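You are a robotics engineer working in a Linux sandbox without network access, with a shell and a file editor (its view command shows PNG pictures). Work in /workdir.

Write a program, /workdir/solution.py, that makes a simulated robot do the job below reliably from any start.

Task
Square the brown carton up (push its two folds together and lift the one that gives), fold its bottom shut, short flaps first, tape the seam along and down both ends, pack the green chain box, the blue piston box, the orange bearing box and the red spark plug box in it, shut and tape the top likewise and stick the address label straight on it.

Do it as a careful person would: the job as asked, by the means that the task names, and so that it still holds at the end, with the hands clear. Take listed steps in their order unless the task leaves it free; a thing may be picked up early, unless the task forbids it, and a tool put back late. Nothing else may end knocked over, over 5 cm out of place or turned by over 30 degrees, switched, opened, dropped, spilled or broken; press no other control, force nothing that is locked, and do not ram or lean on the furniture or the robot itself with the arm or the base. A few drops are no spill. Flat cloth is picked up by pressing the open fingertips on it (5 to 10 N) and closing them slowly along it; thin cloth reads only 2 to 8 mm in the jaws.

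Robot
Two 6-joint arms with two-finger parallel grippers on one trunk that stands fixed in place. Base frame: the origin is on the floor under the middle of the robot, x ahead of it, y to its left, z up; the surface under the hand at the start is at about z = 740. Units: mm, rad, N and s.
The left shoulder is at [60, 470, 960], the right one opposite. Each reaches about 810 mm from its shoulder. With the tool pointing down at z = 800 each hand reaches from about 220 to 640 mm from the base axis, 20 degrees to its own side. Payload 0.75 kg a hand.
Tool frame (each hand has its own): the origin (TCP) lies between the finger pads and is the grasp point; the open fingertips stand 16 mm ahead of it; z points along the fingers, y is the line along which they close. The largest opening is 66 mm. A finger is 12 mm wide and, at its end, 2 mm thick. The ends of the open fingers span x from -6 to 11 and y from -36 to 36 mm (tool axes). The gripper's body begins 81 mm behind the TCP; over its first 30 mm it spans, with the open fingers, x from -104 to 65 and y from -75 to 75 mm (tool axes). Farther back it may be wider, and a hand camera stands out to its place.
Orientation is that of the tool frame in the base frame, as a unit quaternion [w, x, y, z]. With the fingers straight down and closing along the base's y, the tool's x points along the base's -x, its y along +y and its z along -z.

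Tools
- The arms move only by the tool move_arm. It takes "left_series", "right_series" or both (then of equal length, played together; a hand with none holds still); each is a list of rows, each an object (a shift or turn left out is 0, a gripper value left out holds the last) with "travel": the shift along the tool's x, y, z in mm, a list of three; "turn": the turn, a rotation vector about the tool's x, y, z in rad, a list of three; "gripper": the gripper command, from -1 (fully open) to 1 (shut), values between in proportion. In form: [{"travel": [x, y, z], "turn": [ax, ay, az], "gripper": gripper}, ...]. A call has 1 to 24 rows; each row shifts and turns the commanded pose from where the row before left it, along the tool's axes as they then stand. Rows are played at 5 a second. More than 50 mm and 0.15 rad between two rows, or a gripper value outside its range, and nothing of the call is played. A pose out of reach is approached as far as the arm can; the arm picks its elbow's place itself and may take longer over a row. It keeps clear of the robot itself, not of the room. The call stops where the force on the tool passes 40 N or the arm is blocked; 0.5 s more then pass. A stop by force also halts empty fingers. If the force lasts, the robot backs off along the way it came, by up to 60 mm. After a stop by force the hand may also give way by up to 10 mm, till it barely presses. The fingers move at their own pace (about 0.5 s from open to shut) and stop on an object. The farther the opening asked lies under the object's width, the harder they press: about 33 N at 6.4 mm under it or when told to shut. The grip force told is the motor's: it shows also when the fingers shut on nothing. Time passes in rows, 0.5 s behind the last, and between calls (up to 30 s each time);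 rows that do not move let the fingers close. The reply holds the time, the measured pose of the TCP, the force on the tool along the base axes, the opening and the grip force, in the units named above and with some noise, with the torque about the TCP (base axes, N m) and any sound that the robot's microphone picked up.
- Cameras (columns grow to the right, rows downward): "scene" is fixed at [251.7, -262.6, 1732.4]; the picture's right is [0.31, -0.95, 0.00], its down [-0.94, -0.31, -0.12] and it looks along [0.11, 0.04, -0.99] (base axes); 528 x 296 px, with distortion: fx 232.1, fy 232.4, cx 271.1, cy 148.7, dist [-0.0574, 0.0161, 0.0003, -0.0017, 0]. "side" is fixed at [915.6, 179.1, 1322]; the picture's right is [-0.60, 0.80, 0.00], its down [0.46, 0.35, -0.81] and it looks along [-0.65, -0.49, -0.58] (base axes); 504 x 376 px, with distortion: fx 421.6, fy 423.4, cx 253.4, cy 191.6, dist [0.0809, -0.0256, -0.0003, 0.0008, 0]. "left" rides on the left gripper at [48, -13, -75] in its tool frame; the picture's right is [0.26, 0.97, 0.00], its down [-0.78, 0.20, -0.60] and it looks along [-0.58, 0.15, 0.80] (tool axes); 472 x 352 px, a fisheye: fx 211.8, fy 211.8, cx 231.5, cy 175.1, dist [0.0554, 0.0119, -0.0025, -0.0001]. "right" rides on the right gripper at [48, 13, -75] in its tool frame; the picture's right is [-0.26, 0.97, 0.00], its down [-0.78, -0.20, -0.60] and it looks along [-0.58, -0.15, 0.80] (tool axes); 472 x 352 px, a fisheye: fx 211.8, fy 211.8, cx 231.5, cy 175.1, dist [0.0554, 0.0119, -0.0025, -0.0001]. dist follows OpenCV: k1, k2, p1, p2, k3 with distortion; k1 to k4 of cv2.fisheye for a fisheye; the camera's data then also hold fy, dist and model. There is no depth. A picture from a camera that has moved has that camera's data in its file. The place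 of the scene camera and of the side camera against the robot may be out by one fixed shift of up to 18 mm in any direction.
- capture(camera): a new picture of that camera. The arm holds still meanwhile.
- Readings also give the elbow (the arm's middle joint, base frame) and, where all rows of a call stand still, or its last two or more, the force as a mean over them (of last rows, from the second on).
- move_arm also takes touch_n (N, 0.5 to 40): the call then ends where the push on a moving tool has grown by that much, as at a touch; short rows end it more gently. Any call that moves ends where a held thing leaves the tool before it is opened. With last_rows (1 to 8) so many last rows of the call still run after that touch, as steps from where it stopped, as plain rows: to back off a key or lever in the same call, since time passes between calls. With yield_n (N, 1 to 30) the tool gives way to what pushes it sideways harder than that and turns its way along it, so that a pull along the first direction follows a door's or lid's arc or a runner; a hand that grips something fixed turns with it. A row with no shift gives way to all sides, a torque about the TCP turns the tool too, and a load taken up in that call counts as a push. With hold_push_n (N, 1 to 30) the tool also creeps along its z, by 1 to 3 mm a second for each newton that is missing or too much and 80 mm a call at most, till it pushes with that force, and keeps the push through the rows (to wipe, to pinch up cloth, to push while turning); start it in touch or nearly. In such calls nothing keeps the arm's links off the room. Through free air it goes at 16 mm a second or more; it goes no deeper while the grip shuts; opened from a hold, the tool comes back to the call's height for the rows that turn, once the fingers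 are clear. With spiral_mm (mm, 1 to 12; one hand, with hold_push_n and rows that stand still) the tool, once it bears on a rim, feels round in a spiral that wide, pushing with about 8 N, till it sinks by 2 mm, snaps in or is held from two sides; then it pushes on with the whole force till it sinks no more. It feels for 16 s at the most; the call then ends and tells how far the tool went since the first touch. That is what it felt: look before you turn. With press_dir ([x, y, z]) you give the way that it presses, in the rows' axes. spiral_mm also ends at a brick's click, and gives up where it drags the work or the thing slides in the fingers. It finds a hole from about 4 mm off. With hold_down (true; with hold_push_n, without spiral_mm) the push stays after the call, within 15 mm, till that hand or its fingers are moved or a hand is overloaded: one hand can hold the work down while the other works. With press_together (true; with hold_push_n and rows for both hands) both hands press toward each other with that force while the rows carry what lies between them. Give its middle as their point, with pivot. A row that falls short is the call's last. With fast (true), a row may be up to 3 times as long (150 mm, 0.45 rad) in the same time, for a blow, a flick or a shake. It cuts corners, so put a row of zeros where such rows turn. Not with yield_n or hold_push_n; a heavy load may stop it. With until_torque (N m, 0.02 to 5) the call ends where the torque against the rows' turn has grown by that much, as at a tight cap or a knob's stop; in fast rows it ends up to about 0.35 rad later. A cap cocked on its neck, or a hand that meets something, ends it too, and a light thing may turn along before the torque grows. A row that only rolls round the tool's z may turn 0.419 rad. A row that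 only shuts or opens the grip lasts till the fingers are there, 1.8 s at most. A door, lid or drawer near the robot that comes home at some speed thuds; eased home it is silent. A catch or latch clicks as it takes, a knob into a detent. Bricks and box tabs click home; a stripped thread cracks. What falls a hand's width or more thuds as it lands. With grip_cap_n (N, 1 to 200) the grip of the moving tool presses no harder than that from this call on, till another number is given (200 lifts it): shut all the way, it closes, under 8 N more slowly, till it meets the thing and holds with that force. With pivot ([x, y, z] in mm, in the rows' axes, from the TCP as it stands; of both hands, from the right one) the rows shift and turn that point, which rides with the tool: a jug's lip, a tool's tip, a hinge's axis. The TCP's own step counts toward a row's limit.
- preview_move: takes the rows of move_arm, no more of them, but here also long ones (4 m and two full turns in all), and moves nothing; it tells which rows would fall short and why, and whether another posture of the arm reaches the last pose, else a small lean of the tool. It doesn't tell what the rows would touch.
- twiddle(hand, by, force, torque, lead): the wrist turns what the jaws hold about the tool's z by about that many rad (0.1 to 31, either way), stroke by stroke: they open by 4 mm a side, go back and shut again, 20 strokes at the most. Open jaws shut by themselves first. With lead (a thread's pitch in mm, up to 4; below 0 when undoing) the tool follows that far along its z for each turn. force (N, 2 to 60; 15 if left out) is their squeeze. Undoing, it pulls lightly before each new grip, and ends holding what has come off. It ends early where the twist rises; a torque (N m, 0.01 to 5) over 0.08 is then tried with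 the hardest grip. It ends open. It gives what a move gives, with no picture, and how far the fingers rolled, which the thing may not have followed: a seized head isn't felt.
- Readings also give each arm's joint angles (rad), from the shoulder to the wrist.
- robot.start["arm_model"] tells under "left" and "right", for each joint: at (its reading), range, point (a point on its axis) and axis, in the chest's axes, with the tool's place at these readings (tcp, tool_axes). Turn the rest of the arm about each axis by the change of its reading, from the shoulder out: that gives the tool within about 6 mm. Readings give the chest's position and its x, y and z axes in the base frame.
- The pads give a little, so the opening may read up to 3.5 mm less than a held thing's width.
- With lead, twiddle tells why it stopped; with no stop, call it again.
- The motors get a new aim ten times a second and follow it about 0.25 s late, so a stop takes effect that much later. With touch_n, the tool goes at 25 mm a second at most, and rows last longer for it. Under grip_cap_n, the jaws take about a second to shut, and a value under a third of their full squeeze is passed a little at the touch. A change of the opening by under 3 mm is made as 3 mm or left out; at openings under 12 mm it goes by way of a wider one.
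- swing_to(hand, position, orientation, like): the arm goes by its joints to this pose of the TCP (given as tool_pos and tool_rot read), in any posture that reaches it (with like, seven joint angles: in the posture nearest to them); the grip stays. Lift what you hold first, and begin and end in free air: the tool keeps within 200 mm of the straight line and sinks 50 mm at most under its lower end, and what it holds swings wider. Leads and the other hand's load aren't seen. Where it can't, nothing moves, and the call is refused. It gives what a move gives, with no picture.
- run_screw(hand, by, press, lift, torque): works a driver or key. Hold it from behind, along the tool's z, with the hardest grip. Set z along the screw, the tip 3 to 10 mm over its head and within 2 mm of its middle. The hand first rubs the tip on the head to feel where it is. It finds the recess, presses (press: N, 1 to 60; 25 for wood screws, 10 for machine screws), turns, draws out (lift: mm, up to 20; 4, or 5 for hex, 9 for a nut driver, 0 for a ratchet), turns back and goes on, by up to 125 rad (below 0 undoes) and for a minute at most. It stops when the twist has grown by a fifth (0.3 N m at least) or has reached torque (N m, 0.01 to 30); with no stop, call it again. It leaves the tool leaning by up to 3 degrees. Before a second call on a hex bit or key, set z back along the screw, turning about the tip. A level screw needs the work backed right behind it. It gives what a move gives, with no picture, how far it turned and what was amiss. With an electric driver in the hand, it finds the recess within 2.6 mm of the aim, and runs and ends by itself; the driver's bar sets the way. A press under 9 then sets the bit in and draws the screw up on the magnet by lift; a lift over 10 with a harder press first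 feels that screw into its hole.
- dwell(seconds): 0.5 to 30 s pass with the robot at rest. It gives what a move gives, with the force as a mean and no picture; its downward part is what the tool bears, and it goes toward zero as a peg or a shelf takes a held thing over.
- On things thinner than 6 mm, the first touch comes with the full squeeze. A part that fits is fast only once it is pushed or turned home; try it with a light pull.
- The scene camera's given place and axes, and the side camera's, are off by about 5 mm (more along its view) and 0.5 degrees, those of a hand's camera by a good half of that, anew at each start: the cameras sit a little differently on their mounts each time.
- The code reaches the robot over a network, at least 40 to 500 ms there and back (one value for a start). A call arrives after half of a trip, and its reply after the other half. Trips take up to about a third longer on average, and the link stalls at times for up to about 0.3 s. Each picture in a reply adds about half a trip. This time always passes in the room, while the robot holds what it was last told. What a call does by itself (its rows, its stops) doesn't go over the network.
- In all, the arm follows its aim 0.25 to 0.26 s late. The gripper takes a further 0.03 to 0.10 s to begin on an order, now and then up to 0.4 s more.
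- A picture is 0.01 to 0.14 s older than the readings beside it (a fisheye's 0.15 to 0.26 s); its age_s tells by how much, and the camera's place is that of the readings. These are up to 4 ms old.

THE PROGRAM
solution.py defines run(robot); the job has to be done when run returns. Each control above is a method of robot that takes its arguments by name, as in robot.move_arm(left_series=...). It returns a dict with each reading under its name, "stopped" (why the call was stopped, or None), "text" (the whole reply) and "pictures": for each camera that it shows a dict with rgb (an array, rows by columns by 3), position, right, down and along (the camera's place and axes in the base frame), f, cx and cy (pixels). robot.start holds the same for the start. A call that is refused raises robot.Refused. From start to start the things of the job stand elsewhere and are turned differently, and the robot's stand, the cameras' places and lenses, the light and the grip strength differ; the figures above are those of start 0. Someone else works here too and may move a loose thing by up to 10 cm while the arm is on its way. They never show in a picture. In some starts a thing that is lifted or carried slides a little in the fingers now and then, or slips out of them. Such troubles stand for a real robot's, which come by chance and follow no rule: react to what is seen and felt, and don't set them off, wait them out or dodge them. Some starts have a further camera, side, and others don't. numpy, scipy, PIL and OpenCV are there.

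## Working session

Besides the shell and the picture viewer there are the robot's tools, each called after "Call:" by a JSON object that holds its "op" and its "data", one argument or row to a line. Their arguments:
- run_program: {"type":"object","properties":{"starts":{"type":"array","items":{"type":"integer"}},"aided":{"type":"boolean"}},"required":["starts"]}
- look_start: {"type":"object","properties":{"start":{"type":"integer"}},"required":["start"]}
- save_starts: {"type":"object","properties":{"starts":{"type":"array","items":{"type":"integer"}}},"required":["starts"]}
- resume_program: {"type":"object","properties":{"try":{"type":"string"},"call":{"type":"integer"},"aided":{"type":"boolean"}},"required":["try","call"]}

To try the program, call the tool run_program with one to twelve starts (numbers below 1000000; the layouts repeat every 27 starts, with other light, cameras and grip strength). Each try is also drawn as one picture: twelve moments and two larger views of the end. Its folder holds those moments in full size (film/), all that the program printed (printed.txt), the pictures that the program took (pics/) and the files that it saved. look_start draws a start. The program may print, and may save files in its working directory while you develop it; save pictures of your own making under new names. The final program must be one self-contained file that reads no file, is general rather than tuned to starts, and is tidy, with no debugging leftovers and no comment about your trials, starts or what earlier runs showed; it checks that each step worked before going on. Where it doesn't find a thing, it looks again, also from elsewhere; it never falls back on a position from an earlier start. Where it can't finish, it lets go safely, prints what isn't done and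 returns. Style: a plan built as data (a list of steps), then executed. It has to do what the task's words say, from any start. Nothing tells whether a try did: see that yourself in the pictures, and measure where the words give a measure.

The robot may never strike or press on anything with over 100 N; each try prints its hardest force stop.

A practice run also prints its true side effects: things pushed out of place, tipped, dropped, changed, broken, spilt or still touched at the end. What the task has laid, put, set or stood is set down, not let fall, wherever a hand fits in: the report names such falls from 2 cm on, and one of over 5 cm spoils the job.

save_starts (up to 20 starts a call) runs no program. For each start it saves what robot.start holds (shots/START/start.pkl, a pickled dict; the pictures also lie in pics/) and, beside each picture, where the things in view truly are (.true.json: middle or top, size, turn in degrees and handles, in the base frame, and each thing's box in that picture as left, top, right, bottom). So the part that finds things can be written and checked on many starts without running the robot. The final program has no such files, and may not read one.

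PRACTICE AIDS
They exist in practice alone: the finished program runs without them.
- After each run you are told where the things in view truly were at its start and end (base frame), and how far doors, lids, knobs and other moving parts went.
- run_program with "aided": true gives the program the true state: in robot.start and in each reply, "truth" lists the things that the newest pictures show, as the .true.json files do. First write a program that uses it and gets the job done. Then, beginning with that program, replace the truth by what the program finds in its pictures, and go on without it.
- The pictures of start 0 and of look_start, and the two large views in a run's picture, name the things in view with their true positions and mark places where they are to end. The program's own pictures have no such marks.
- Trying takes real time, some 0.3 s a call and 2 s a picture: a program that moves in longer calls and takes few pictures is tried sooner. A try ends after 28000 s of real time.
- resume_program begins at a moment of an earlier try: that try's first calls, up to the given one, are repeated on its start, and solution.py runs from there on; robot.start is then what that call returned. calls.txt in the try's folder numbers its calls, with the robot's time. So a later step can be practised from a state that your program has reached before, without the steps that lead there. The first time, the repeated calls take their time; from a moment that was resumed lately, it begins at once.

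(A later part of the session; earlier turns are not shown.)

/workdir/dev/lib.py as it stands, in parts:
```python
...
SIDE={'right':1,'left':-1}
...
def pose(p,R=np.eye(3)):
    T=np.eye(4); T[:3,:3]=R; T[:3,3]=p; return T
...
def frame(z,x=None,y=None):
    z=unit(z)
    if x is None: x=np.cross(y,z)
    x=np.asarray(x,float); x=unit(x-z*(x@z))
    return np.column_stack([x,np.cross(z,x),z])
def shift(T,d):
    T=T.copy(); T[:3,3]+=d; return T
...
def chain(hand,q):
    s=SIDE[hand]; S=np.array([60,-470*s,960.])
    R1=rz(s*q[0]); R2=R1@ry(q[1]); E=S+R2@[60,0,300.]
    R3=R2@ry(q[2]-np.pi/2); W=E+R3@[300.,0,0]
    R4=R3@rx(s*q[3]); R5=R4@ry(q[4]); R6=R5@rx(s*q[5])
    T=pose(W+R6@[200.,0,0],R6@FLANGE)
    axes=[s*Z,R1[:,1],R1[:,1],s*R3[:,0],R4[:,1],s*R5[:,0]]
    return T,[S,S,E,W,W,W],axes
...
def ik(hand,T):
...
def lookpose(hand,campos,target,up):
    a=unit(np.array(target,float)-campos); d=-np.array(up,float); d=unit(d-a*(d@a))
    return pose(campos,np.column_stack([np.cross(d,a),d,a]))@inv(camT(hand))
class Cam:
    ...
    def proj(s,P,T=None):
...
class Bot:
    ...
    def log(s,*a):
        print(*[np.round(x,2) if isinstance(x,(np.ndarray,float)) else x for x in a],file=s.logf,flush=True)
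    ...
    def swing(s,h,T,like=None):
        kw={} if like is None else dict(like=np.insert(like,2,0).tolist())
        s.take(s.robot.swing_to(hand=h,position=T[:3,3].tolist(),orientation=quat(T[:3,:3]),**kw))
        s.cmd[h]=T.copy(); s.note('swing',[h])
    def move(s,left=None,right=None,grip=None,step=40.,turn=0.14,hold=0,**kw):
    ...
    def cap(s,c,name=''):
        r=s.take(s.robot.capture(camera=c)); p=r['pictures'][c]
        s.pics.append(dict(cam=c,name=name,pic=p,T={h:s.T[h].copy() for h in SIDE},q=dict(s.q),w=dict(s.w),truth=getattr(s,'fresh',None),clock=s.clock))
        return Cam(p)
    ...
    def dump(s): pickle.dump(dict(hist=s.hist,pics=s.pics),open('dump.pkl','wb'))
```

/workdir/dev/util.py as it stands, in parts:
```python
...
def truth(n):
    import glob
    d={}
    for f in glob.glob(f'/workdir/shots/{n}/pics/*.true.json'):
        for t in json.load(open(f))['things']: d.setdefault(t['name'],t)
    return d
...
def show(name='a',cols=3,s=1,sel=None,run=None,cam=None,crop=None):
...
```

Call:
{"op": "run_program", "data": {
  "starts": [19],
  "aided": true
}}

```text
start 19: the program ran to its end; ended at 32 s after 24 calls; force stops 1, the hardest at 43 N; side effects: none; picture: runs/005_start19/film.png
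truly, at the start (base frame, mm): brown carton middle [405.0, -80.0, 742.0], turned -90.0 degrees; green chain box middle [299.0, 87.0, 751.0], turned -84.0 degrees; brown carton inside top [360.0, -80.0, 813.0], turned -90.0 degrees; blue piston box middle [319.0, 219.0, 761.0], turned 156.0 degrees; orange bearing box middle [482.0, 279.0, 750.0], turned -90.0 degrees; red spark plug box middle [361.0, 304.0, 752.0], turned 171.0 degrees; address label middle [550.0, 220.0, 815.0], turned -90.0 degrees; brown carton left bottom flap middle [323.0, -50.0, 748.0], turned to 0.0 degrees (shut 90.0, open 0.0); brown carton front bottom flap middle [319.0, -80.0, 742.0], turned to 0.0 degrees (shut 90.0, open 0.0); brown carton left wall middle [405.0, -50.0, 748.0], turned to 2.0 degrees (shut 90.0, open 0.0); brown carton back bottom flap middle [319.0, -220.0, 751.0], turned to 0.0 degrees (shut 90.0, open 0.0); brown carton left top flap middle [487.0, -50.0, 748.0], turned to 0.0 degrees (shut 90.0, open 0.0); brown carton back wall middle [405.0, -220.0, 751.0], turned to 178.0 degrees (shut 90.0, open 0.0); brown carton front top flap middle [491.0, -80.0, 742.0], turned to 0.0 degrees (shut 90.0, open 0.0); brown carton back top flap middle [491.0, -220.0, 751.0], turned to 0.0 degrees (shut 90.0, open 0.0); label feeder middle [576.0, 220.0, 777.0], turned -90.0 degrees
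truly, at the end (base frame, mm): brown carton middle [405.0, -80.0, 742.0], turned -90.0 degrees; green chain box middle [299.0, 87.0, 751.0], turned -84.0 degrees; brown carton inside top [360.0, -80.0, 813.0], turned -90.0 degrees; blue piston box middle [319.0, 219.0, 761.0], turned 156.0 degrees; orange bearing box middle [482.0, 279.0, 750.0], turned -90.0 degrees; red spark plug box middle [361.0, 304.0, 752.0], turned 171.0 degrees; address label middle [550.0, 220.0, 815.0], turned -90.0 degrees; brown carton right wall middle [405.0, -250.0, 744.0], turned to 2.0 degrees (shut 90.0, open 0.0); brown carton back wall middle [405.0, -220.0, 751.0], turned to 178.0 degrees (shut 90.0, open 0.0); brown carton left wall middle [405.0, -50.0, 748.0], turned to 2.0 degrees (shut 90.0, open 0.0); brown carton right bottom flap middle [323.0, -250.0, 744.0], turned to -0.0 degrees (shut 90.0, open 0.0); brown carton right top flap middle [487.0, -250.0, 744.0], turned to -0.0 degrees (shut 90.0, open 0.0); brown carton left top flap middle [487.0, -50.0, 748.0], turned to 0.0 degrees (shut 90.0, open 0.0); brown carton back bottom flap middle [319.0, -220.0, 751.0], turned to 0.0 degrees (shut 90.0, open 0.0); brown carton back top flap middle [491.0, -220.0, 751.0], turned to 0.0 degrees (shut 90.0, open 0.0); brown carton left bottom flap middle [323.0, -50.0, 748.0], turned to 0.0 degrees (shut 90.0, open 0.0)
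truly, parts that move: brown carton left bottom flap turns from 90 (shut) to 0 (open) degrees: 0 at the start, 0 to 0 on the way, 0 at the end; brown carton front bottom flap turns from 90 (shut) to 0 (open) degrees: 0 at the start, 0 to 0 on the way, 0 at the end; brown carton left wall turns from 90 (shut) to 0 (open) degrees: 2 at the start, 2 to 2 on the way, 2 at the end; brown carton back bottom flap turns from 90 (shut) to 0 (open) degrees: 0 at the start, 0 to 0 on the way, 0 at the end; brown carton left top flap turns from 90 (shut) to 0 (open) degrees: 0 at the start, 0 to 0 on the way, 0 at the end; brown carton back wall turns from 90 (shut) to 0 (open) degrees: 178 at the start, 178 to 178 on the way, 178 at the end; brown carton front top flap turns from 90 (shut) to 0 (open) degrees: 0 at the start, 0 to 0 on the way, 0 at the end; brown carton back top flap turns from 90 (shut) to 0 (open) degrees: 0 at the start, 0 to 0 on the way, 0 at the end
```

```bash
cd /workdir/dev; cat $(ls -d ../runs/* | tail -1)/log.txt | cut -c1-230; python3 -c "
from util import *
show(s=1,sel=[0,3,4,5,7,9])"
```

```text
2.8 swing
     left [401.7  46.  866.4] err [-3.3  -0.31 -4.91] rot [ 0.7  0.7 -0.3] F [ 0.9 -0.9  4. ] w 66.0 0.0
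6.4 swing
     right [ 402.5 -345.3  862.8] err [-2.5   1.01 -8.51] rot [-0.4  1.5  0.3] F [ 8.8  1.3 -3.7] w 66.0 0.1
8.0 move
     left [398.8  50.  764.2] err [-6.2   3.69 -7.11] rot [ 1.   0.8 -0.1] F [-3.1  2.1  4.9] w 66.0 0.1
     right [ 403.9 -343.4  779.3] err [-1.1   2.91  7.99] rot [ 0.5 -0.9  1.2] F [-10.8  -0.5  25.5] w 63.9 0.1
9.2 move
     left [402.   45.9 767.9] err [ -9.2    3.27 -10.53] rot [ 0.9  1.2 -0.1] F [-6.4  4.   5.6] w 66.0 0.2
     right [ 410.8 -343.2  778.6] err [ 4.7   6.03 15.27] rot [ 1.2 -2.7  1.8] F [-12.8   0.3  35.2] w 63.9 0.1
10.6 move stops so far: 1, the hardest at 43 N stopped in row 1 (right hand): the force on the tool passed its limit at 43 N (the readings are from after the stop); the commanded pose is now the measured one
     left [403.9  44.5 769.8] err [-10.3    1.46 -12.04] rot [ 0.6  1.2 -0.3] F [ 3.5 -2.   0.4] w 66.0 0.1
     right [ 411.3 -342.8  779.1] err [11.    9.54 23.06] rot [ 2.  -4.5  2.5] F [-1.1 -0.5  0.7] w 66.0 0.1
STOPPED stopped in row 1 (right hand): the force on the tool passed its limit at 43 N (the readings are from after the stop); the commanded pose is now the measured one
14.3 move stops so far: 1, the hardest at 43 N stopped in row 3 (right hand): the force on the tool changed by as much as was asked; the commanded pose now lies on the row's line, as far along as the tool got
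     right [ 411.6 -342.6  779. ] err [ 4.96  6.23 65.21] rot [ 1.4 -3.1  1.9] F [-0.4  0.  -0.5] w 66.0 0.0
STOPPED stopped in row 3 (right hand): the force on the tool changed by as much as was asked; the commanded pose now lies on the row's line, as far along as the tool got
16.0 move stops so far: 1, the hardest at 43 N
     right [ 411.6 -342.6  779. ] err [ 4.66  6.05 15.32] rot [ 1.2 -2.7  1.8] F [-0.07  0.   -0.86] w 66.0 0.1
17.6 move stops so far: 1, the hardest at 43 N stopped in row 3 (left hand): the force on the tool changed by as much as was asked; the commanded pose now lies on the row's line, as far along as the tool got
     left [401.8  46.4 761.3] err [-11.26   5.14  30.91] rot [ 1.6  1.6 -0.3] F [ 2.  -1.8 -5.7] w 66.0 0.0
STOPPED stopped in row 3 (left hand): the force on the tool changed by as much as was asked; the commanded pose now lies on the row's line, as far along as the tool got
19.2 move stops so far: 1, the hardest at 43 N
     left [401.8  46.3 761.6] err [ -9.61   3.49 -10.82] rot [ 1.1  1.1 -0.3] F [ 1.7  -1.68 -5.73] w 66.0 0.1
22.2 move stops so far: 1, the hardest at 43 N
     left [404.2  34.5 769.7] err [-7.21  3.69 -2.72] rot [0.5 0.6 0. ] F [-6.7  6.3  4.6] w 66.0 0.0
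     right [ 412.8 -331.3  779.4] err [ 5.86  5.35 15.72] rot [ 1.5 -3.   1.8] F [ 0.9 -1.   2.4] w 66.0 0.1
  TRUTH back_bottom:0.0 back_top:0.0 back_wall:178.0 left_bottom:0.0 left_top:0.0 left_wall:2.0 right_bottom:-0.0 right_top:-0.0 right_wall:2.0
      brown carton {'centre': [405.0, -80.0, 742.0], 'size': [200.0, 101.0, 4.0], 'yaw': -90.0, 'tilt': 0, 'foot_top_z': [740.0, 743.0]}
      brown carton inside {'top': [360.0, -80.0, 813.0], 'size': [188.0, 128.0], 'yaw': -90.0}
      address label {'centre': [550.0, 220.0, 815.0], 'size': [76.0, 114.0, 0.0], 'yaw': -90.0, 'tilt': 0, 'foot_top_z': [814.0, 816.0]}
24.2 move stops so far: 1, the hardest at 43 N
     right [ 413.  -325.9  779.4] err [ 6.06  4.75 15.72] rot [ 1.4 -3.1  2. ] F [ 0.9 -1.3  1.8] w 66.0 0.0
  TRUTH back_bottom:0.0 back_top:0.0 back_wall:178.0 left_bottom:0.0 left_top:0.0 left_wall:2.0 right_bottom:-0.0 right_top:-0.0 right_wall:2.0
      brown carton {'centre': [405.0, -80.0, 742.0], 'size': [200.0, 101.0, 4.0], 'yaw': -90.0, 'tilt': 0, 'foot_top_z': [740.0, 743.0]}
      brown carton inside {'top': [360.0, -80.0, 813.0], 'size': [188.0, 128.0], 'yaw': -90.0}
      address label {'centre': [550.0, 220.0, 815.0], 'size': [76.0, 114.0, 0.0], 'yaw': -90.0, 'tilt': 0, 'foot_top_z': [814.0, 816.0]}
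26.6 move stops so far: 1, the hardest at 43 N
     right [ 412.5 -320.3  779.3] err [ 5.56  4.35 15.62] rot [ 1.3 -3.1  1.9] F [-1.7 -1.7  2.9] w 66.0 0.0
  TRUTH back_bottom:0.0 back_top:0.0 back_wall:178.0 left_bottom:0.0 left_top:0.0 left_wall:2.0 right_bottom:-0.0 right_top:-0.0 right_wall:2.0
      brown carton {'centre': [405.0, -80.0, 742.0], 'size': [200.0, 101.0, 4.0], 'yaw': -90.0, 'tilt': 0, 'foot_top_z': [740.0, 743.0]}
      brown carton inside {'top': [360.0, -80.0, 813.0], 'size': [188.0, 128.0], 'yaw': -90.0}
      address label {'centre': [550.0, 220.0, 815.0], 'size': [76.0, 114.0, 0.0], 'yaw': -90.0, 'tilt': 0, 'foot_top_z': [814.0, 816.0]}
28.6 move stops so far: 1, the hardest at 43 N
     right [ 412.1 -314.4  779.3] err [ 5.16  4.25 15.62] rot [ 1.3 -3.1  2.1] F [ 0.5 -0.6  0.3] w 66.0 0.1
  TRUTH back_bottom:0.0 back_top:0.0 back_wall:178.0 left_bottom:0.0 left_top:0.0 left_wall:2.0 right_bottom:-0.0 right_top:-0.0 right_wall:2.0
      brown carton {'centre': [405.0, -80.0, 742.0], 'size': [200.0, 101.0, 4.0], 'yaw': -90.0, 'tilt': 0, 'foot_top_z': [740.0, 743.0]}
      brown carton inside {'top': [360.0, -80.0, 813.0], 'size': [188.0, 128.0], 'yaw': -90.0}
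      address label {'centre': [550.0, 220.0, 815.0], 'size': [76.0, 114.0, 0.0], 'yaw': -90.0, 'tilt': 0, 'foot_top_z': [814.0, 816.0]}
30.7 move stops so far: 1, the hardest at 43 N
     right [ 411.  -308.   779.4] err [ 4.06  4.65 15.72] rot [ 1.3 -2.8  2. ] F [ 1.5 -1.3 -0.7] w 66.0 0.0
  TRUTH back_bottom:0.0 back_top:0.0 back_wall:178.0 left_bottom:0.0 left_top:0.0 left_wall:2.0 right_bottom:-0.0 right_top:-0.0 right_wall:2.0
      brown carton {'centre': [405.0, -80.0, 742.0], 'size': [200.0, 101.0, 4.0], 'yaw': -90.0, 'tilt': 0, 'foot_top_z': [740.0, 743.0]}
      brown carton inside {'top': [360.0, -80.0, 813.0], 'size': [188.0, 128.0], 'yaw': -90.0}
      address label {'centre': [550.0, 220.0, 815.0], 'size': [76.0, 114.0, 0.0], 'yaw': -90.0, 'tilt': 0, 'foot_top_z': [814.0, 816.0]}
```

View /workdir/v/a.png

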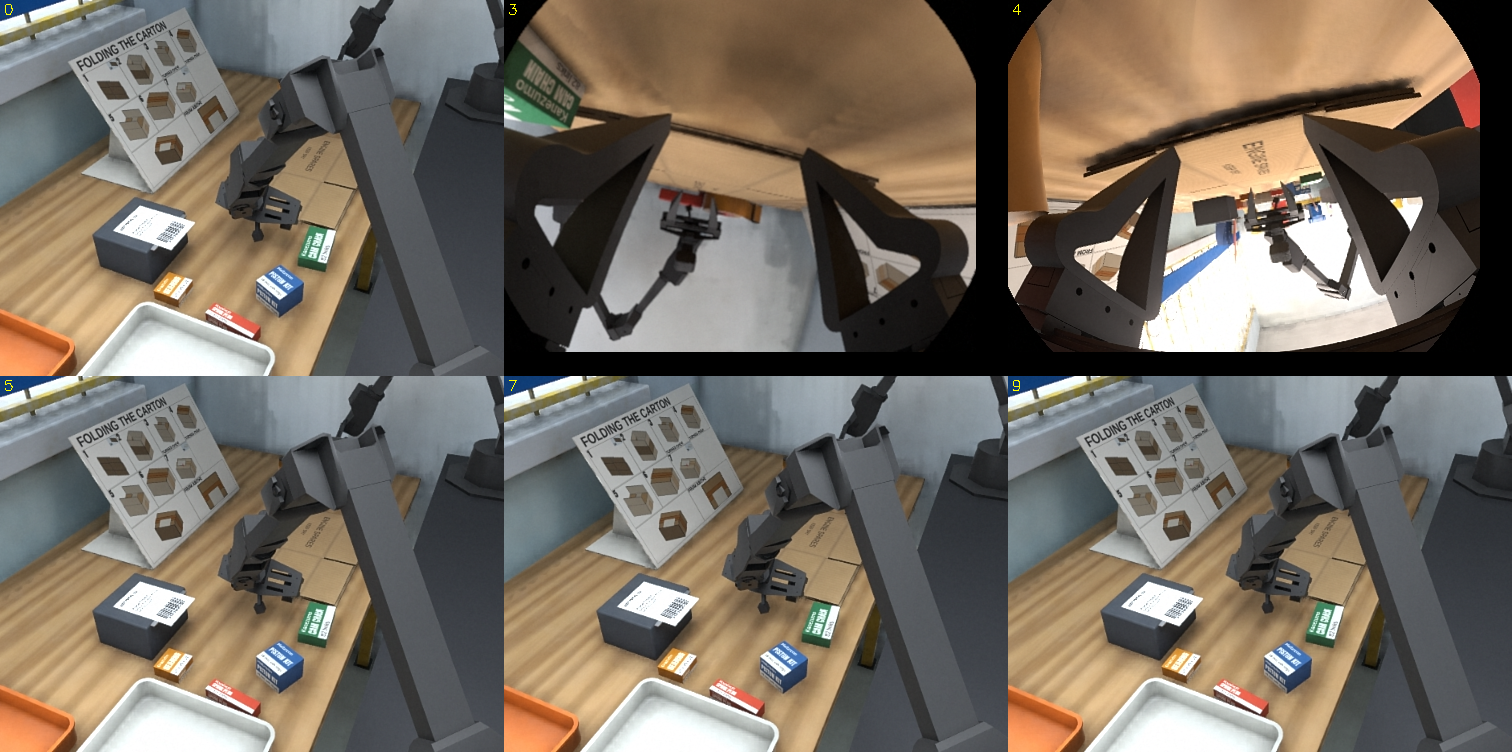

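```bash
cd /workdir; cat > solution.py <<'EOF'
import sys; sys.path.insert(0,'/workdir/dev')
from lib import *
D=np.radians
def run(robot):
    b=Bot(robot)
    try: go(b)
    finally: b.dump()
def go(b):
    rng=np.random.default_rng(1)
    cen=np.mean([b.truth[k]['centre'] for k in b.truth if k.endswith(' box')],0)
    for h in ('right','left'):
        o='left' if h=='right' else 'right'
        b.swing(o,pose([330,-470*SIDE[o],1050],frame(-Z,x=-X)))
        n=0
        while n<22:
            c=np.array([rng.uniform(230,480),rng.uniform(-300,200)*SIDE[h],rng.uniform(950,1130)])
            t=cen+[rng.uniform(-60,60),rng.uniform(-100,100),0]
            a=rng.uniform(0,2*np.pi)
            T=lookpose(h,c,t,[np.cos(a),np.sin(a),0])
            s=ik(h,T)
            if not s or T[2,3]<900 or T[0,3]>540 or T[2,2]>0.1 or (T[:3,3]-200*T[:3,2])[0]>560: continue
            s=min(s,key=lambda q:abs(q[3]))
            if abs(s[3])>1.6 or s[2]<0.5 or s[2]>2.4 or s[1]<-0.9: continue
            try: b.swing(h,T,like=s)
            except b.robot.Refused as e: b.log(e); continue
            b.move(**{h:shift(T,rng.uniform(-15,15,3))},hold=3)
            b.cap(h); n+=1
EOF
```

```text
(no output)
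```

Call:
{"op": "run_program", "data": {
  "starts": [19,5],
  "aided": true
}}

```text
start 19: the program ran to its end; ended at 248 s after 135 calls; force stops 0; side effects: none; picture: runs/006_start19/film.png
truly, at the start (base frame, mm): brown carton middle [405.0, -80.0, 742.0], turned -90.0 degrees; green chain box middle [299.0, 87.0, 751.0], turned -84.0 degrees; brown carton inside top [360.0, -80.0, 813.0], turned -90.0 degrees; blue piston box middle [319.0, 219.0, 761.0], turned 156.0 degrees; orange bearing box middle [482.0, 279.0, 750.0], turned -90.0 degrees; red spark plug box middle [361.0, 304.0, 752.0], turned 171.0 degrees; address label middle [550.0, 220.0, 815.0], turned -90.0 degrees; brown carton left bottom flap middle [323.0, -50.0, 748.0], turned to 0.0 degrees (shut 90.0, open 0.0); brown carton front bottom flap middle [319.0, -80.0, 742.0], turned to 0.0 degrees (shut 90.0, open 0.0); brown carton left wall middle [405.0, -50.0, 748.0], turned to 2.0 degrees (shut 90.0, open 0.0); brown carton back bottom flap middle [319.0, -220.0, 751.0], turned to 0.0 degrees (shut 90.0, open 0.0); brown carton left top flap middle [487.0, -50.0, 748.0], turned to 0.0 degrees (shut 90.0, open 0.0); brown carton back wall middle [405.0, -220.0, 751.0], turned to 178.0 degrees (shut 90.0, open 0.0); brown carton front top flap middle [491.0, -80.0, 742.0], turned to 0.0 degrees (shut 90.0, open 0.0); brown carton back top flap middle [491.0, -220.0, 751.0], turned to 0.0 degrees (shut 90.0, open 0.0); label feeder middle [576.0, 220.0, 777.0], turned -90.0 degrees
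truly, at the end (base frame, mm): brown carton middle [405.0, -80.0, 742.0], turned -90.0 degrees; green chain box middle [299.0, 87.0, 751.0], turned -84.0 degrees; brown carton inside top [360.0, -80.0, 813.0], turned -90.0 degrees; blue piston box middle [319.0, 219.0, 761.0], turned 156.0 degrees; orange bearing box middle [482.0, 279.0, 750.0], turned -90.0 degrees; red spark plug box middle [361.0, 304.0, 752.0], turned 171.0 degrees; address label middle [550.0, 220.0, 815.0], turned -90.0 degrees; brown carton left bottom flap middle [323.0, -50.0, 748.0], turned to 0.0 degrees (shut 90.0, open 0.0); brown carton left wall middle [405.0, -50.0, 748.0], turned to 2.0 degrees (shut 90.0, open 0.0); red tape gun middle [439.0, -456.0, 769.0], turned 10.0 degrees; brown carton front bottom flap middle [319.0, -80.0, 742.0], turned to 0.0 degrees (shut 90.0, open 0.0); brown carton left top flap middle [487.0, -50.0, 748.0], turned to 0.0 degrees (shut 90.0, open 0.0); brown carton front top flap middle [491.0, -80.0, 742.0], turned to 0.0 degrees (shut 90.0, open 0.0); label feeder middle [576.0, 220.0, 777.0], turned -90.0 degrees; brown carton right bottom flap middle [323.0, -250.0, 744.0], turned to -0.0 degrees (shut 90.0, open 0.0); brown carton right wall middle [405.0, -250.0, 744.0], turned to 2.0 degrees (shut 90.0, open 0.0)
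truly, parts that move: brown carton left bottom flap turns from 90 (shut) to 0 (open) degrees: 0 at the start, 0 to 0 on the way, 0 at the end; brown carton front bottom flap turns from 90 (shut) to 0 (open) degrees: 0 at the start, 0 to 0 on the way, 0 at the end; brown carton left wall turns from 90 (shut) to 0 (open) degrees: 2 at the start, 2 to 2 on the way, 2 at the end; brown carton back bottom flap turns from 90 (shut) to 0 (open) degrees: 0 at the start, 0 to 0 on the way, 0 at the end; brown carton left top flap turns from 90 (shut) to 0 (open) degrees: 0 at the start, 0 to 0 on the way, 0 at the end; brown carton back wall turns from 90 (shut) to 0 (open) degrees: 178 at the start, 178 to 178 on the way, 178 at the end; brown carton front top flap turns from 90 (shut) to 0 (open) degrees: 0 at the start, 0 to 0 on the way, 0 at the end; brown carton back top flap turns from 90 (shut) to 0 (open) degrees: 0 at the start, 0 to 0 on the way, 0 at the end

start 5: the program ran to its end; ended at 174 s after 135 calls; force stops 0; side effects: none; picture: runs/006_start5/film.png
truly, at the start (base frame, mm): brown carton middle [363.0, -151.0, 742.0], turned -62.0 degrees; green chain box middle [531.0, -23.0, 751.0], turned -50.0 degrees; brown carton inside top [324.0, -172.0, 813.0], turned -62.0 degrees; blue piston box middle [347.0, 45.0, 761.0], turned -44.0 degrees; orange bearing box middle [417.0, 179.0, 750.0], turned -52.0 degrees; red spark plug box middle [260.0, 146.0, 752.0], turned -18.0 degrees; address label middle [515.0, 170.0, 815.0], turned -102.0 degrees; label feeder middle [541.0, 165.0, 777.0], turned -102.0 degrees; brown carton left top flap middle [421.0, -86.0, 748.0], turned to 0.0 degrees (shut 90.0, open 0.0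); brown carton back bottom flap middle [353.0, -315.0, 751.0], turned to 0.0 degrees (shut 90.0, open 0.0); brown carton back wall middle [429.0, -275.0, 751.0], turned to 178.0 degrees (shut 90.0, open 0.0); brown carton left wall middle [349.0, -125.0, 748.0], turned to 2.0 degrees (shut 90.0, open 0.0); brown carton front bottom flap middle [287.0, -192.0, 742.0], turned to 0.0 degrees (shut 90.0, open 0.0); brown carton left bottom flap middle [276.0, -164.0, 748.0], turned to 0.0 degrees (shut 90.0, open 0.0); brown carton front top flap middle [439.0, -111.0, 742.0], turned to 0.0 degrees (shut 90.0, open 0.0); brown carton back top flap middle [505.0, -234.0, 751.0], turned to 0.0 degrees (shut 90.0, open 0.0)
truly, at the end (base frame, mm): brown carton middle [363.0, -151.0, 742.0], turned -62.0 degrees; green chain box middle [531.0, -23.0, 751.0], turned -50.0 degrees; brown carton inside top [324.0, -172.0, 813.0], turned -62.0 degrees; blue piston box middle [347.0, 45.0, 761.0], turned -44.0 degrees; orange bearing box middle [417.0, 179.0, 750.0], turned -52.0 degrees; red spark plug box middle [260.0, 146.0, 752.0], turned -18.0 degrees; address label middle [515.0, 170.0, 815.0], turned -102.0 degrees; label feeder middle [541.0, 165.0, 777.0], turned -102.0 degrees; red tape gun middle [418.0, -565.0, 769.0], turned 11.0 degrees; brown carton back bottom flap middle [353.0, -315.0, 751.0], turned to 0.0 degrees (shut 90.0, open 0.0); brown carton left top flap middle [421.0, -86.0, 748.0], turned to 0.0 degrees (shut 90.0, open 0.0); white linen tray middle [335.0, 410.0, 760.0], turned -90.0 degrees; brown carton left wall middle [349.0, -125.0, 748.0], turned to 2.0 degrees (shut 90.0, open 0.0); brown carton front top flap middle [439.0, -111.0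, 742.0], turned to 0.0 degrees (shut 90.0, open 0.0); brown carton back wall middle [429.0, -275.0, 751.0], turned to 178.0 degrees (shut 90.0, open 0.0); brown carton left bottom flap middle [276.0, -164.0, 748.0], turned to 0.0 degrees (shut 90.0, open 0.0)
truly, parts that move: brown carton left top flap turns from 90 (shut) to 0 (open) degrees: 0 at the start, 0 to 0 on the way, 0 at the end; brown carton back bottom flap turns from 90 (shut) to 0 (open) degrees: 0 at the start, 0 to 0 on the way, 0 at the end; brown carton back wall turns from 90 (shut) to 0 (open) degrees: 178 at the start, 178 to 178 on the way, 178 at the end; brown carton left wall turns from 90 (shut) to 0 (open) degrees: 2 at the start, 2 to 2 on the way, 2 at the end; brown carton front bottom flap turns from 90 (shut) to 0 (open) degrees: 0 at the start, 0 to 0 on the way, 0 at the end; brown carton left bottom flap turns from 90 (shut) to 0 (open) degrees: 0 at the start, 0 to 0 on the way, 0 at the end; brown carton front top flap turns from 90 (shut) to 0 (open) degrees: 0 at the start, 0 to 0 on the way, 0 at the end; brown carton back top flap turns from 90 (shut) to 0 (open) degrees: 0 at the start, 0 to 0 on the way, 0 at the end
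```

```bash
cd /workdir/dev; cat > ident.py <<'EOF'
from util import *; from lib import *
from scipy.optimize import least_squares
np.set_printoptions(suppress=True,precision=3,linewidth=200)
runs=['../runs/006_start19','../runs/006_start5']
def greg(h,q):
    # gravity torque regressors: point masses at elbow, forearm-mid/wrist, tool
    T,pts,ax=chain(h,q); out=[]
    for P,n in ((pts[2],2),(pts[3],3),(pts[3]+100*T[:3,2],5),):
        out.append([np.cross(ax[j],P-pts[j])[2]/1000 if j<n else 0 for j in range(6)])
    out.append([np.cross(ax[j],T[:3,0])[2]*0.1 for j in range(6)])
    return np.array(out).T
for run in runs:
  H=dump(run)['hist']
  for hand in SIDE:
    dq=[];tau=[];G=[]
    for h,what,C,T,q,F,M,st in H:
        if h!=hand or what!='move': continue
        s=ik(h,C)
        if not s: continue
        qc=min(s,key=lambda a:np.abs(a-q).sum())
        if abs(q[4])<0.3: continue
        J=jac(h,q); J[:3]/=1000
        dq.append(qc-q); tau.append(J.T@np.r_[F,M]); G.append(greg(h,q))
    dq=np.array(dq);tau=np.array(tau);G=np.array(G)
    print(run,hand,len(dq))
    for j in range(6):
        A=np.c_[tau[:,j],G[:,j],np.ones(len(dq))]
        x=np.linalg.lstsq(A,dq[:,j],rcond=1e-4)[0]
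        print('  j',j,'x*1000',x*1000,'rms',np.std(dq[:,j])*1000//0.1*.1,np.std(A@x-dq[:,j])*1000//0.1*.1,'tau',np.abs(tau[:,j]).mean().round(2),np.abs(tau[:,j]).max().round(2))
EOF
python3 ident.py
```

```text
../runs/006_start19 right 21
  j 0 x*1000 [-1.193  0.     0.     0.     0.    -0.698] rms 4.800000000000001 4.4 tau 1.4 3.11
  j 1 x*1000 [ -2.933 -10.265 -95.691 157.883 -92.187  14.925] rms 11.4 9.8 tau 1.26 2.85
  j 2 x*1000 [ -2.705   0.     86.4   -32.199  -1.01    5.511] rms 8.9 3.7 tau 2.27 4.3
  j 3 x*1000 [  3.624  -0.      0.    173.028 -62.448  -3.593] rms 7.0 4.800000000000001 tau 0.46 1.01
  j 4 x*1000 [ 0.512 -0.     0.    61.316 11.301  0.312] rms 4.9 3.6 tau 1.87 4.82
  j 5 x*1000 [-62.776  -0.      0.      0.    -31.552   1.144] rms 6.9 4.7 tau 0.08 0.17
../runs/006_start19 left 21
  j 0 x*1000 [-1.842  0.     0.     0.     0.    -0.431] rms 4.6000000000000005 4.2 tau 0.76 1.82
  j 1 x*1000 [  -1.685  118.484 -149.397  115.186  -25.545  -16.393] rms 10.100000000000001 8.8 tau 0.68 2.39
  j 2 x*1000 [ -2.105   0.    124.957   0.826 -37.424  25.492] rms 8.700000000000001 5.0 tau 2.47 4.23
  j 3 x*1000 [  1.972   0.      0.    117.995 -38.038   0.02 ] rms 4.3 2.5 tau 0.34 0.95
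  j 4 x*1000 [ 0.114  0.    -0.    30.341  7.583  1.999] rms 3.5 3.3000000000000003 tau 1.55 3.91
  j 5 x*1000 [-37.107   0.      0.      0.     29.585   1.133] rms 4.800000000000001 2.9000000000000004 tau 0.08 0.15
../runs/006_start5 right 20
  j 0 x*1000 [-1.116  0.     0.     0.     0.    -1.414] rms 4.3 4.1000000000000005 tau 1.22 3.01
  j 1 x*1000 [ -3.661 116.374 -67.652  -8.936  44.399 -28.485] rms 10.8 9.0 tau 0.83 2.38
  j 2 x*1000 [ -3.253   0.     34.125  20.757 -18.89    8.899] rms 9.9 3.0 tau 2.64 3.93
  j 3 x*1000 [  2.451  -0.     -0.     72.668 -30.662  -0.105] rms 5.1000000000000005 4.5 tau 0.43 0.98
  j 4 x*1000 [ 0.399  0.     0.    47.283 24.441 -0.818] rms 4.0 2.7 tau 1.8 4.34
  j 5 x*1000 [-63.275  -0.      0.      0.    -28.164   3.275] rms 6.4 4.4 tau 0.07 0.11
../runs/006_start5 left 21
  j 0 x*1000 [ 0.085  0.     0.     0.     0.    -1.077] rms 5.7 5.7 tau 1.13 2.74
  j 1 x*1000 [  -1.839   21.42   162.218 -162.225   79.663  -20.827] rms 10.8 8.4 tau 0.67 2.63
  j 2 x*1000 [ -1.17   -0.    -13.944  32.409  -7.164  -1.493] rms 6.6000000000000005 5.7 tau 2.54 4.01
  j 3 x*1000 [ -0.174   0.     -0.    152.194 -70.773  -0.159] rms 6.4 4.0 tau 0.3 0.98
  j 4 x*1000 [-0.692  0.     0.    29.698  3.538 -0.444] rms 4.2 3.8000000000000003 tau 1.98 4.48
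  j 5 x*1000 [-37.207  -0.     -0.      0.    109.354   0.78 ] rms 7.1000000000000005 5.1000000000000005 tau 0.09 0.19
```

```bash
cd /workdir/dev; cat > truecam.py <<'EOF'
from util import *; from lib import *
from scipy.optimize import least_squares
np.set_printoptions(suppress=True,precision=2,linewidth=200)
def corners(t):
    s=np.array(t['size'])/2; c=np.array([[i,j,k] for i in(-1,1) for j in(-1,1) for k in(-1,1)])*s
    return c@rz(np.radians(t['yaw'])).T+t['centre']
def truecam(p):
    c=Cam(p['pic']); obs=[]
    for k,t in p['truth'].items():
        if 'box' in t and (k.endswith(' box') or k in('address label',)):
            obs.append((corners(t),np.array(t['box'])))
    if len(obs)<4: return None
    def T(x): return c.T@pose(x[:3]*100,Rot.from_rotvec(x[3:]).as_matrix())
    def res(x):
        r=[]
        for P,b in obs:
            uv=c.proj(P,T(x)); r+=list(np.r_[uv.min(0),uv.max(0)]-b)
        return np.array(r)
    s=least_squares(res,np.zeros(6),loss='soft_l1',f_scale=0.7)
    return T(s.x),s.fun
if __name__=='__main__':
  for run in ['../runs/006_start19','../runs/006_start5']:
    for p in dump(run)['pics'][::3]:
        o=truecam(p)
        if o is None: continue
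        h=p['cam']; Tt=o[0]@inv(inv(p['T'][h])@Cam(p['pic']).T); D=inv(p['T'][h])@Tt
        print(h,p['q'][h],'dpos',(Tt[:3,3]-p['T'][h][:3,3]).round(1),'drot tool',np.degrees(rv(D[:3,:3])).round(1),'res',np.median(np.abs(o[1])).round(2),np.abs(o[1]).max().round(1))
EOF
python3 truecam.py
```

```text
(no output)
```

```bash
cd /workdir/dev; python3 -c "
from util import *; from lib import *
np.set_printoptions(suppress=True,precision=2,linewidth=200)
d=dump('../runs/006_start5')
p=d['pics'][0]; print(list(p['truth'].values())[:3]); print(p['pic'].keys())
for h,what,C,T,q,F,M,st in d['hist'][:30]:
    s=ik(h,C)
    if not s: continue
    qc=min(s,key=lambda a:np.abs(a-q).sum()); J=jac(h,q); J[:3]/=1000
    print(what,q,((qc-q)*1000).round(),F,M,J[:3].T@F)
"; ls ../runs/006_start5/pics | head -20
```

```text
[{'name': 'brown carton', 'centre': [363.0, -151.0, 742.0], 'size': [200.0, 101.0, 4.0], 'yaw': -62.0, 'tilt': 0, 'foot_top_z': [740.0, 743.0]}, {'name': 'green chain box', 'centre': [531.0, -23.0, 751.0], 'size': [90.0, 50.0, 22.0], 'yaw': -50.0, 'tilt': 0, 'foot_top_z': [740.0, 762.0]}, {'name': 'brown carton inside', 'top': [324.0, -172.0, 813.0], 'size': [188.0, 128.0], 'yaw': -62.0}]
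dict_keys(['position', 'right', 'down', 'along', 'f', 'cx', 'cy', 'fy', 'dist', 'model', 'age_s', 'rgb'])
swing [ 0.01 -0.28  1.91 -0.    1.52  0.01] [ -9. -18.   1.   2.   0.  -7.] [ 6.8 -3.3  2.3] [-0.01 -0.12  0.18] [ 0.88 -0.04 -2.18  0.65 -1.36 -0.  ]
swing [ 1.24 -0.08  2.14 -1.16  0.68 -0.96] [  7. -22.   1.  -9.   3.  -4.] [ 4.1  9.2 -0.5] [ 0.05  0.11 -0.15] [ 0.8   0.67 -2.4  -0.53 -1.29  0.  ]
move [ 1.21 -0.07  2.12 -1.15  0.65 -1.  ] [ -3.  -2. -19.  -3.   4.  -2.] [-4.3  -7.63 -1.91] [ 0.06 -0.04 -0.07] [-0.39  0.39  2.94  0.7   1.    0.  ]
swing [ 0.73  0.18  1.44  0.25  1.67 -0.32] [ -8.  -8. -15.   9.   0.   4.] [-8.8 -7.2 -4.7] [ 0.01 -0.1   0.12] [ 0.77  0.89  3.6  -0.15  2.12 -0.  ]
move [ 0.73  0.2   1.36  0.25  1.72 -0.31] [ -8.  -6. -20.   7.   0.   4.] [-9.01 -7.   -4.42] [ 0.01 -0.17  0.1 ] [ 0.86  0.68  3.36 -0.07  2.12 -0.  ]
swing [ 1.4   0.54  1.32 -0.7   1.33 -0.76] [  3. -11. -14.  -9.  -4.  -1.] [ -1.2 -12.1  -0.6] [-0.01  0.11 -0.17] [-1.97  0.47  3.1   0.37  2.4  -0.  ]
move [ 1.4   0.53  1.32 -0.7   1.34 -0.78] [ -7. -37.   4.  -7.  -3.  -1.] [ 2.03 13.75 -1.58] [0.15 0.03 0.  ] [ 1.91  0.62 -2.87 -0.25 -2.78 -0.  ]
swing [ 0.77  0.28  1.4  -0.13  1.31 -1.69] [ -2. -31.  -3.   5.   1.  -3.] [10.3 10.3  2.5] [-0.11  0.06 -0.13] [ 0.46 -0.57 -4.17 -0.06 -2.95 -0.  ]
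move [ 0.77  0.31  1.34 -0.12  1.33 -1.7 ] [ -1.  -4. -23.   2.   5.  -2.] [-9.   -8.71 -3.92] [ 0.07 -0.12 -0.09] [-0.29  1.3   4.07  0.12  2.6   0.  ]
swing [ 0.19  0.11  2.3   1.53  1.49 -0.1 ] [ -9. -24.   5.   8.   5.   8.] [ 7.2  2.2 -4.1] [-0.19 -0.14 -0.02] [-1.25  1.6  -0.96  0.57 -1.59 -0.  ]
move [ 0.19  0.06  2.33  1.54  1.49 -0.07] [  6. -24.   3.   9.  -1.   9.] [ 8.53 -0.33 -4.25] [ 0.01 -0.1   0.18] [-2.22  1.74 -1.05  0.62 -1.79 -0.  ]
swing [0.76 0.21 1.98 1.08 0.74 0.21] [  3.  -4. -18.   1.  -0.  -1.] [-6.9 -7.5  0.9] [0.03 0.04 0.09] [ 0.89 -0.07  2.89 -0.66  1.46  0.  ]
move [0.77 0.2  2.03 1.11 0.71 0.18] [  4. -28.  -2.   0.   3.   1.] [ 8.47  6.67 -2.85] [-0.07  0.08  0.09] [-1.74  0.82 -2.55  0.44 -1.78 -0.  ]
swing [1.   0.48 1.44 0.54 0.83 0.8 ] [  5. -10. -21. -10.  -2.  11.] [ -7.3 -10.5  -1.4] [0.12 0.   0.02] [ 1.27  1.15  3.92 -0.36  2.4   0.  ]
move [1.   0.5  1.37 0.52 0.88 0.82] [ -2.  -9. -22.  -5.  -2.  12.] [ -7.8  -11.6   -0.97] [ 0.16 -0.05 -0.02] [ 1.22  0.83  3.91 -0.35  2.59  0.  ]
swing [ 0.93  0.41  1.9  -1.24 -0.23 -2.99] [ -7. -33.   1.  -2.  -4.  -0.] [ 4.4  8.9 -5. ] [-0.07  0.   -0.11] [ 0.56  2.09 -1.24  0.1  -0.02  0.  ]
move [ 0.93  0.36  1.95 -1.22 -0.23 -3.01] [  8. -35.   5.   5.   0.   1.] [ 6.4   7.47 -6.57] [ 0.04 -0.09  0.13] [-0.77  2.97 -0.64  0.08  0.54 -0.  ]
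swing [ 0.71  0.16  1.96  0.68  1.06 -0.4 ] [ -6. -28. -15.   6.   3.   8.] [-0.8  1.8 -6.1] [-0.02 -0.18  0.07] [ 0.65  2.28  1.46 -0.29 -0.15 -0.  ]
move [ 0.7   0.18  1.88  0.68  1.1  -0.38] [ -5.  -6. -19.  -2.   5.   9.] [-8.02 -5.45 -0.82] [ 0.14 -0.1   0.01] [ 1.46  0.52  3.18 -0.44  1.88 -0.  ]
swing [ 0.99  0.44  1.28 -0.27  0.74 -2.67] [  5.  -9. -20.  -1.  -5.  -6.] [ -6.4 -13.1  -2.3] [-0.01  0.18 -0.11] [-1.63  0.62  3.76 -0.08  2.58 -0.  ]
move [ 0.99  0.44  1.32 -0.28  0.69 -2.67] [ -4. -32.   4.  -1.  -8.   1.] [ 6.48 10.53  1.45] [-0.09  0.16 -0.07] [ 0.65 -0.4  -3.18 -0.09 -2.09 -0.  ]
swing [ 1.15  0.68  1.26 -0.59  0.55 -2.87] [ -3. -10. -18.  -2.  -6.  -8.] [ -6.4 -13.7   1.1] [-0.03  0.12 -0.16] [-0.76  0.17  3.37  0.28  2.13  0.  ]
move [ 1.12  0.7   1.25 -0.58  0.53 -2.9 ] [ -3. -12. -17.   7.  -4.  -9.] [ -7.03 -13.4    1.47] [-0.05  0.01 -0.17] [-0.52  0.01  3.23  0.27  2.03  0.  ]
swing [0.28 0.26 1.95 1.55 1.19 1.1 ] [ -7. -28.  -2.   7.   7.   8.] [10.5  4.4 -3.5] [-0.22 -0.17 -0.04] [-1.52  2.03 -1.54  0.75 -1.98 -0.  ]
move [0.26 0.26 1.91 1.52 1.21 1.15] [ -5. -29. -18.   1.   5.  10.] [-1.72  0.63 -5.92] [ 0.   -0.12 -0.18] [ 0.74  2.5   2.1  -1.06 -0.3   0.  ]
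swing [0.6  0.59 1.53 1.07 0.95 0.88] [  1.  -9. -17.   1.  -3.  -8.] [-9.8 -7.3  2.4] [ 0.06  0.19 -0.03] [ 1.48 -0.45  2.7  -0.65  2.09 -0.  ]
move [0.57 0.6  1.47 1.03 1.   0.9 ] [ -4. -10. -11.   6.   0.  -1.] [-11.46  -6.58   1.1 ] [ 0.06 -0.13 -0.05] [ 2.27  0.15  3.22 -0.7   2.4   0.  ]
swing [0.74 0.67 1.07 0.54 1.73 0.  ] [  4.  -7. -20.   4.   6.  -6.] [-12.7 -10.4  -1.3] [ 0.07  0.01 -0.18] [ 2.09  0.83  3.78 -0.26  3.03 -0.  ]
move [0.76 0.68 1.03 0.54 1.74 0.02] [  4.  -7. -17.  10.   4.   4.] [-11.8  -12.22  -1.81] [ 0.05 -0.19  0.  ] [ 1.36  1.04  3.92 -0.57  3.15 -0.  ]
swing [0.79 0.89 0.73 0.83 1.11 2.  ] [  8. -14. -17.   2.  -4.  10.] [-13.8 -16.8  -0.4] [-0.13 -0.08  0.13] [ 1.56  0.29  3.24 -0.45  3.84 -0.  ]
000_left.json
000_left.png
000_right.json
000_right.png
000_scene.json
000_scene.png
000_side.json
000_side.png
005_right.json
005_right.png
008_right.json
008_right.png
012_right.json
012_right.png
015_right.json
015_right.png
019_right.json
019_right.png
022_right.json
022_right.png
```

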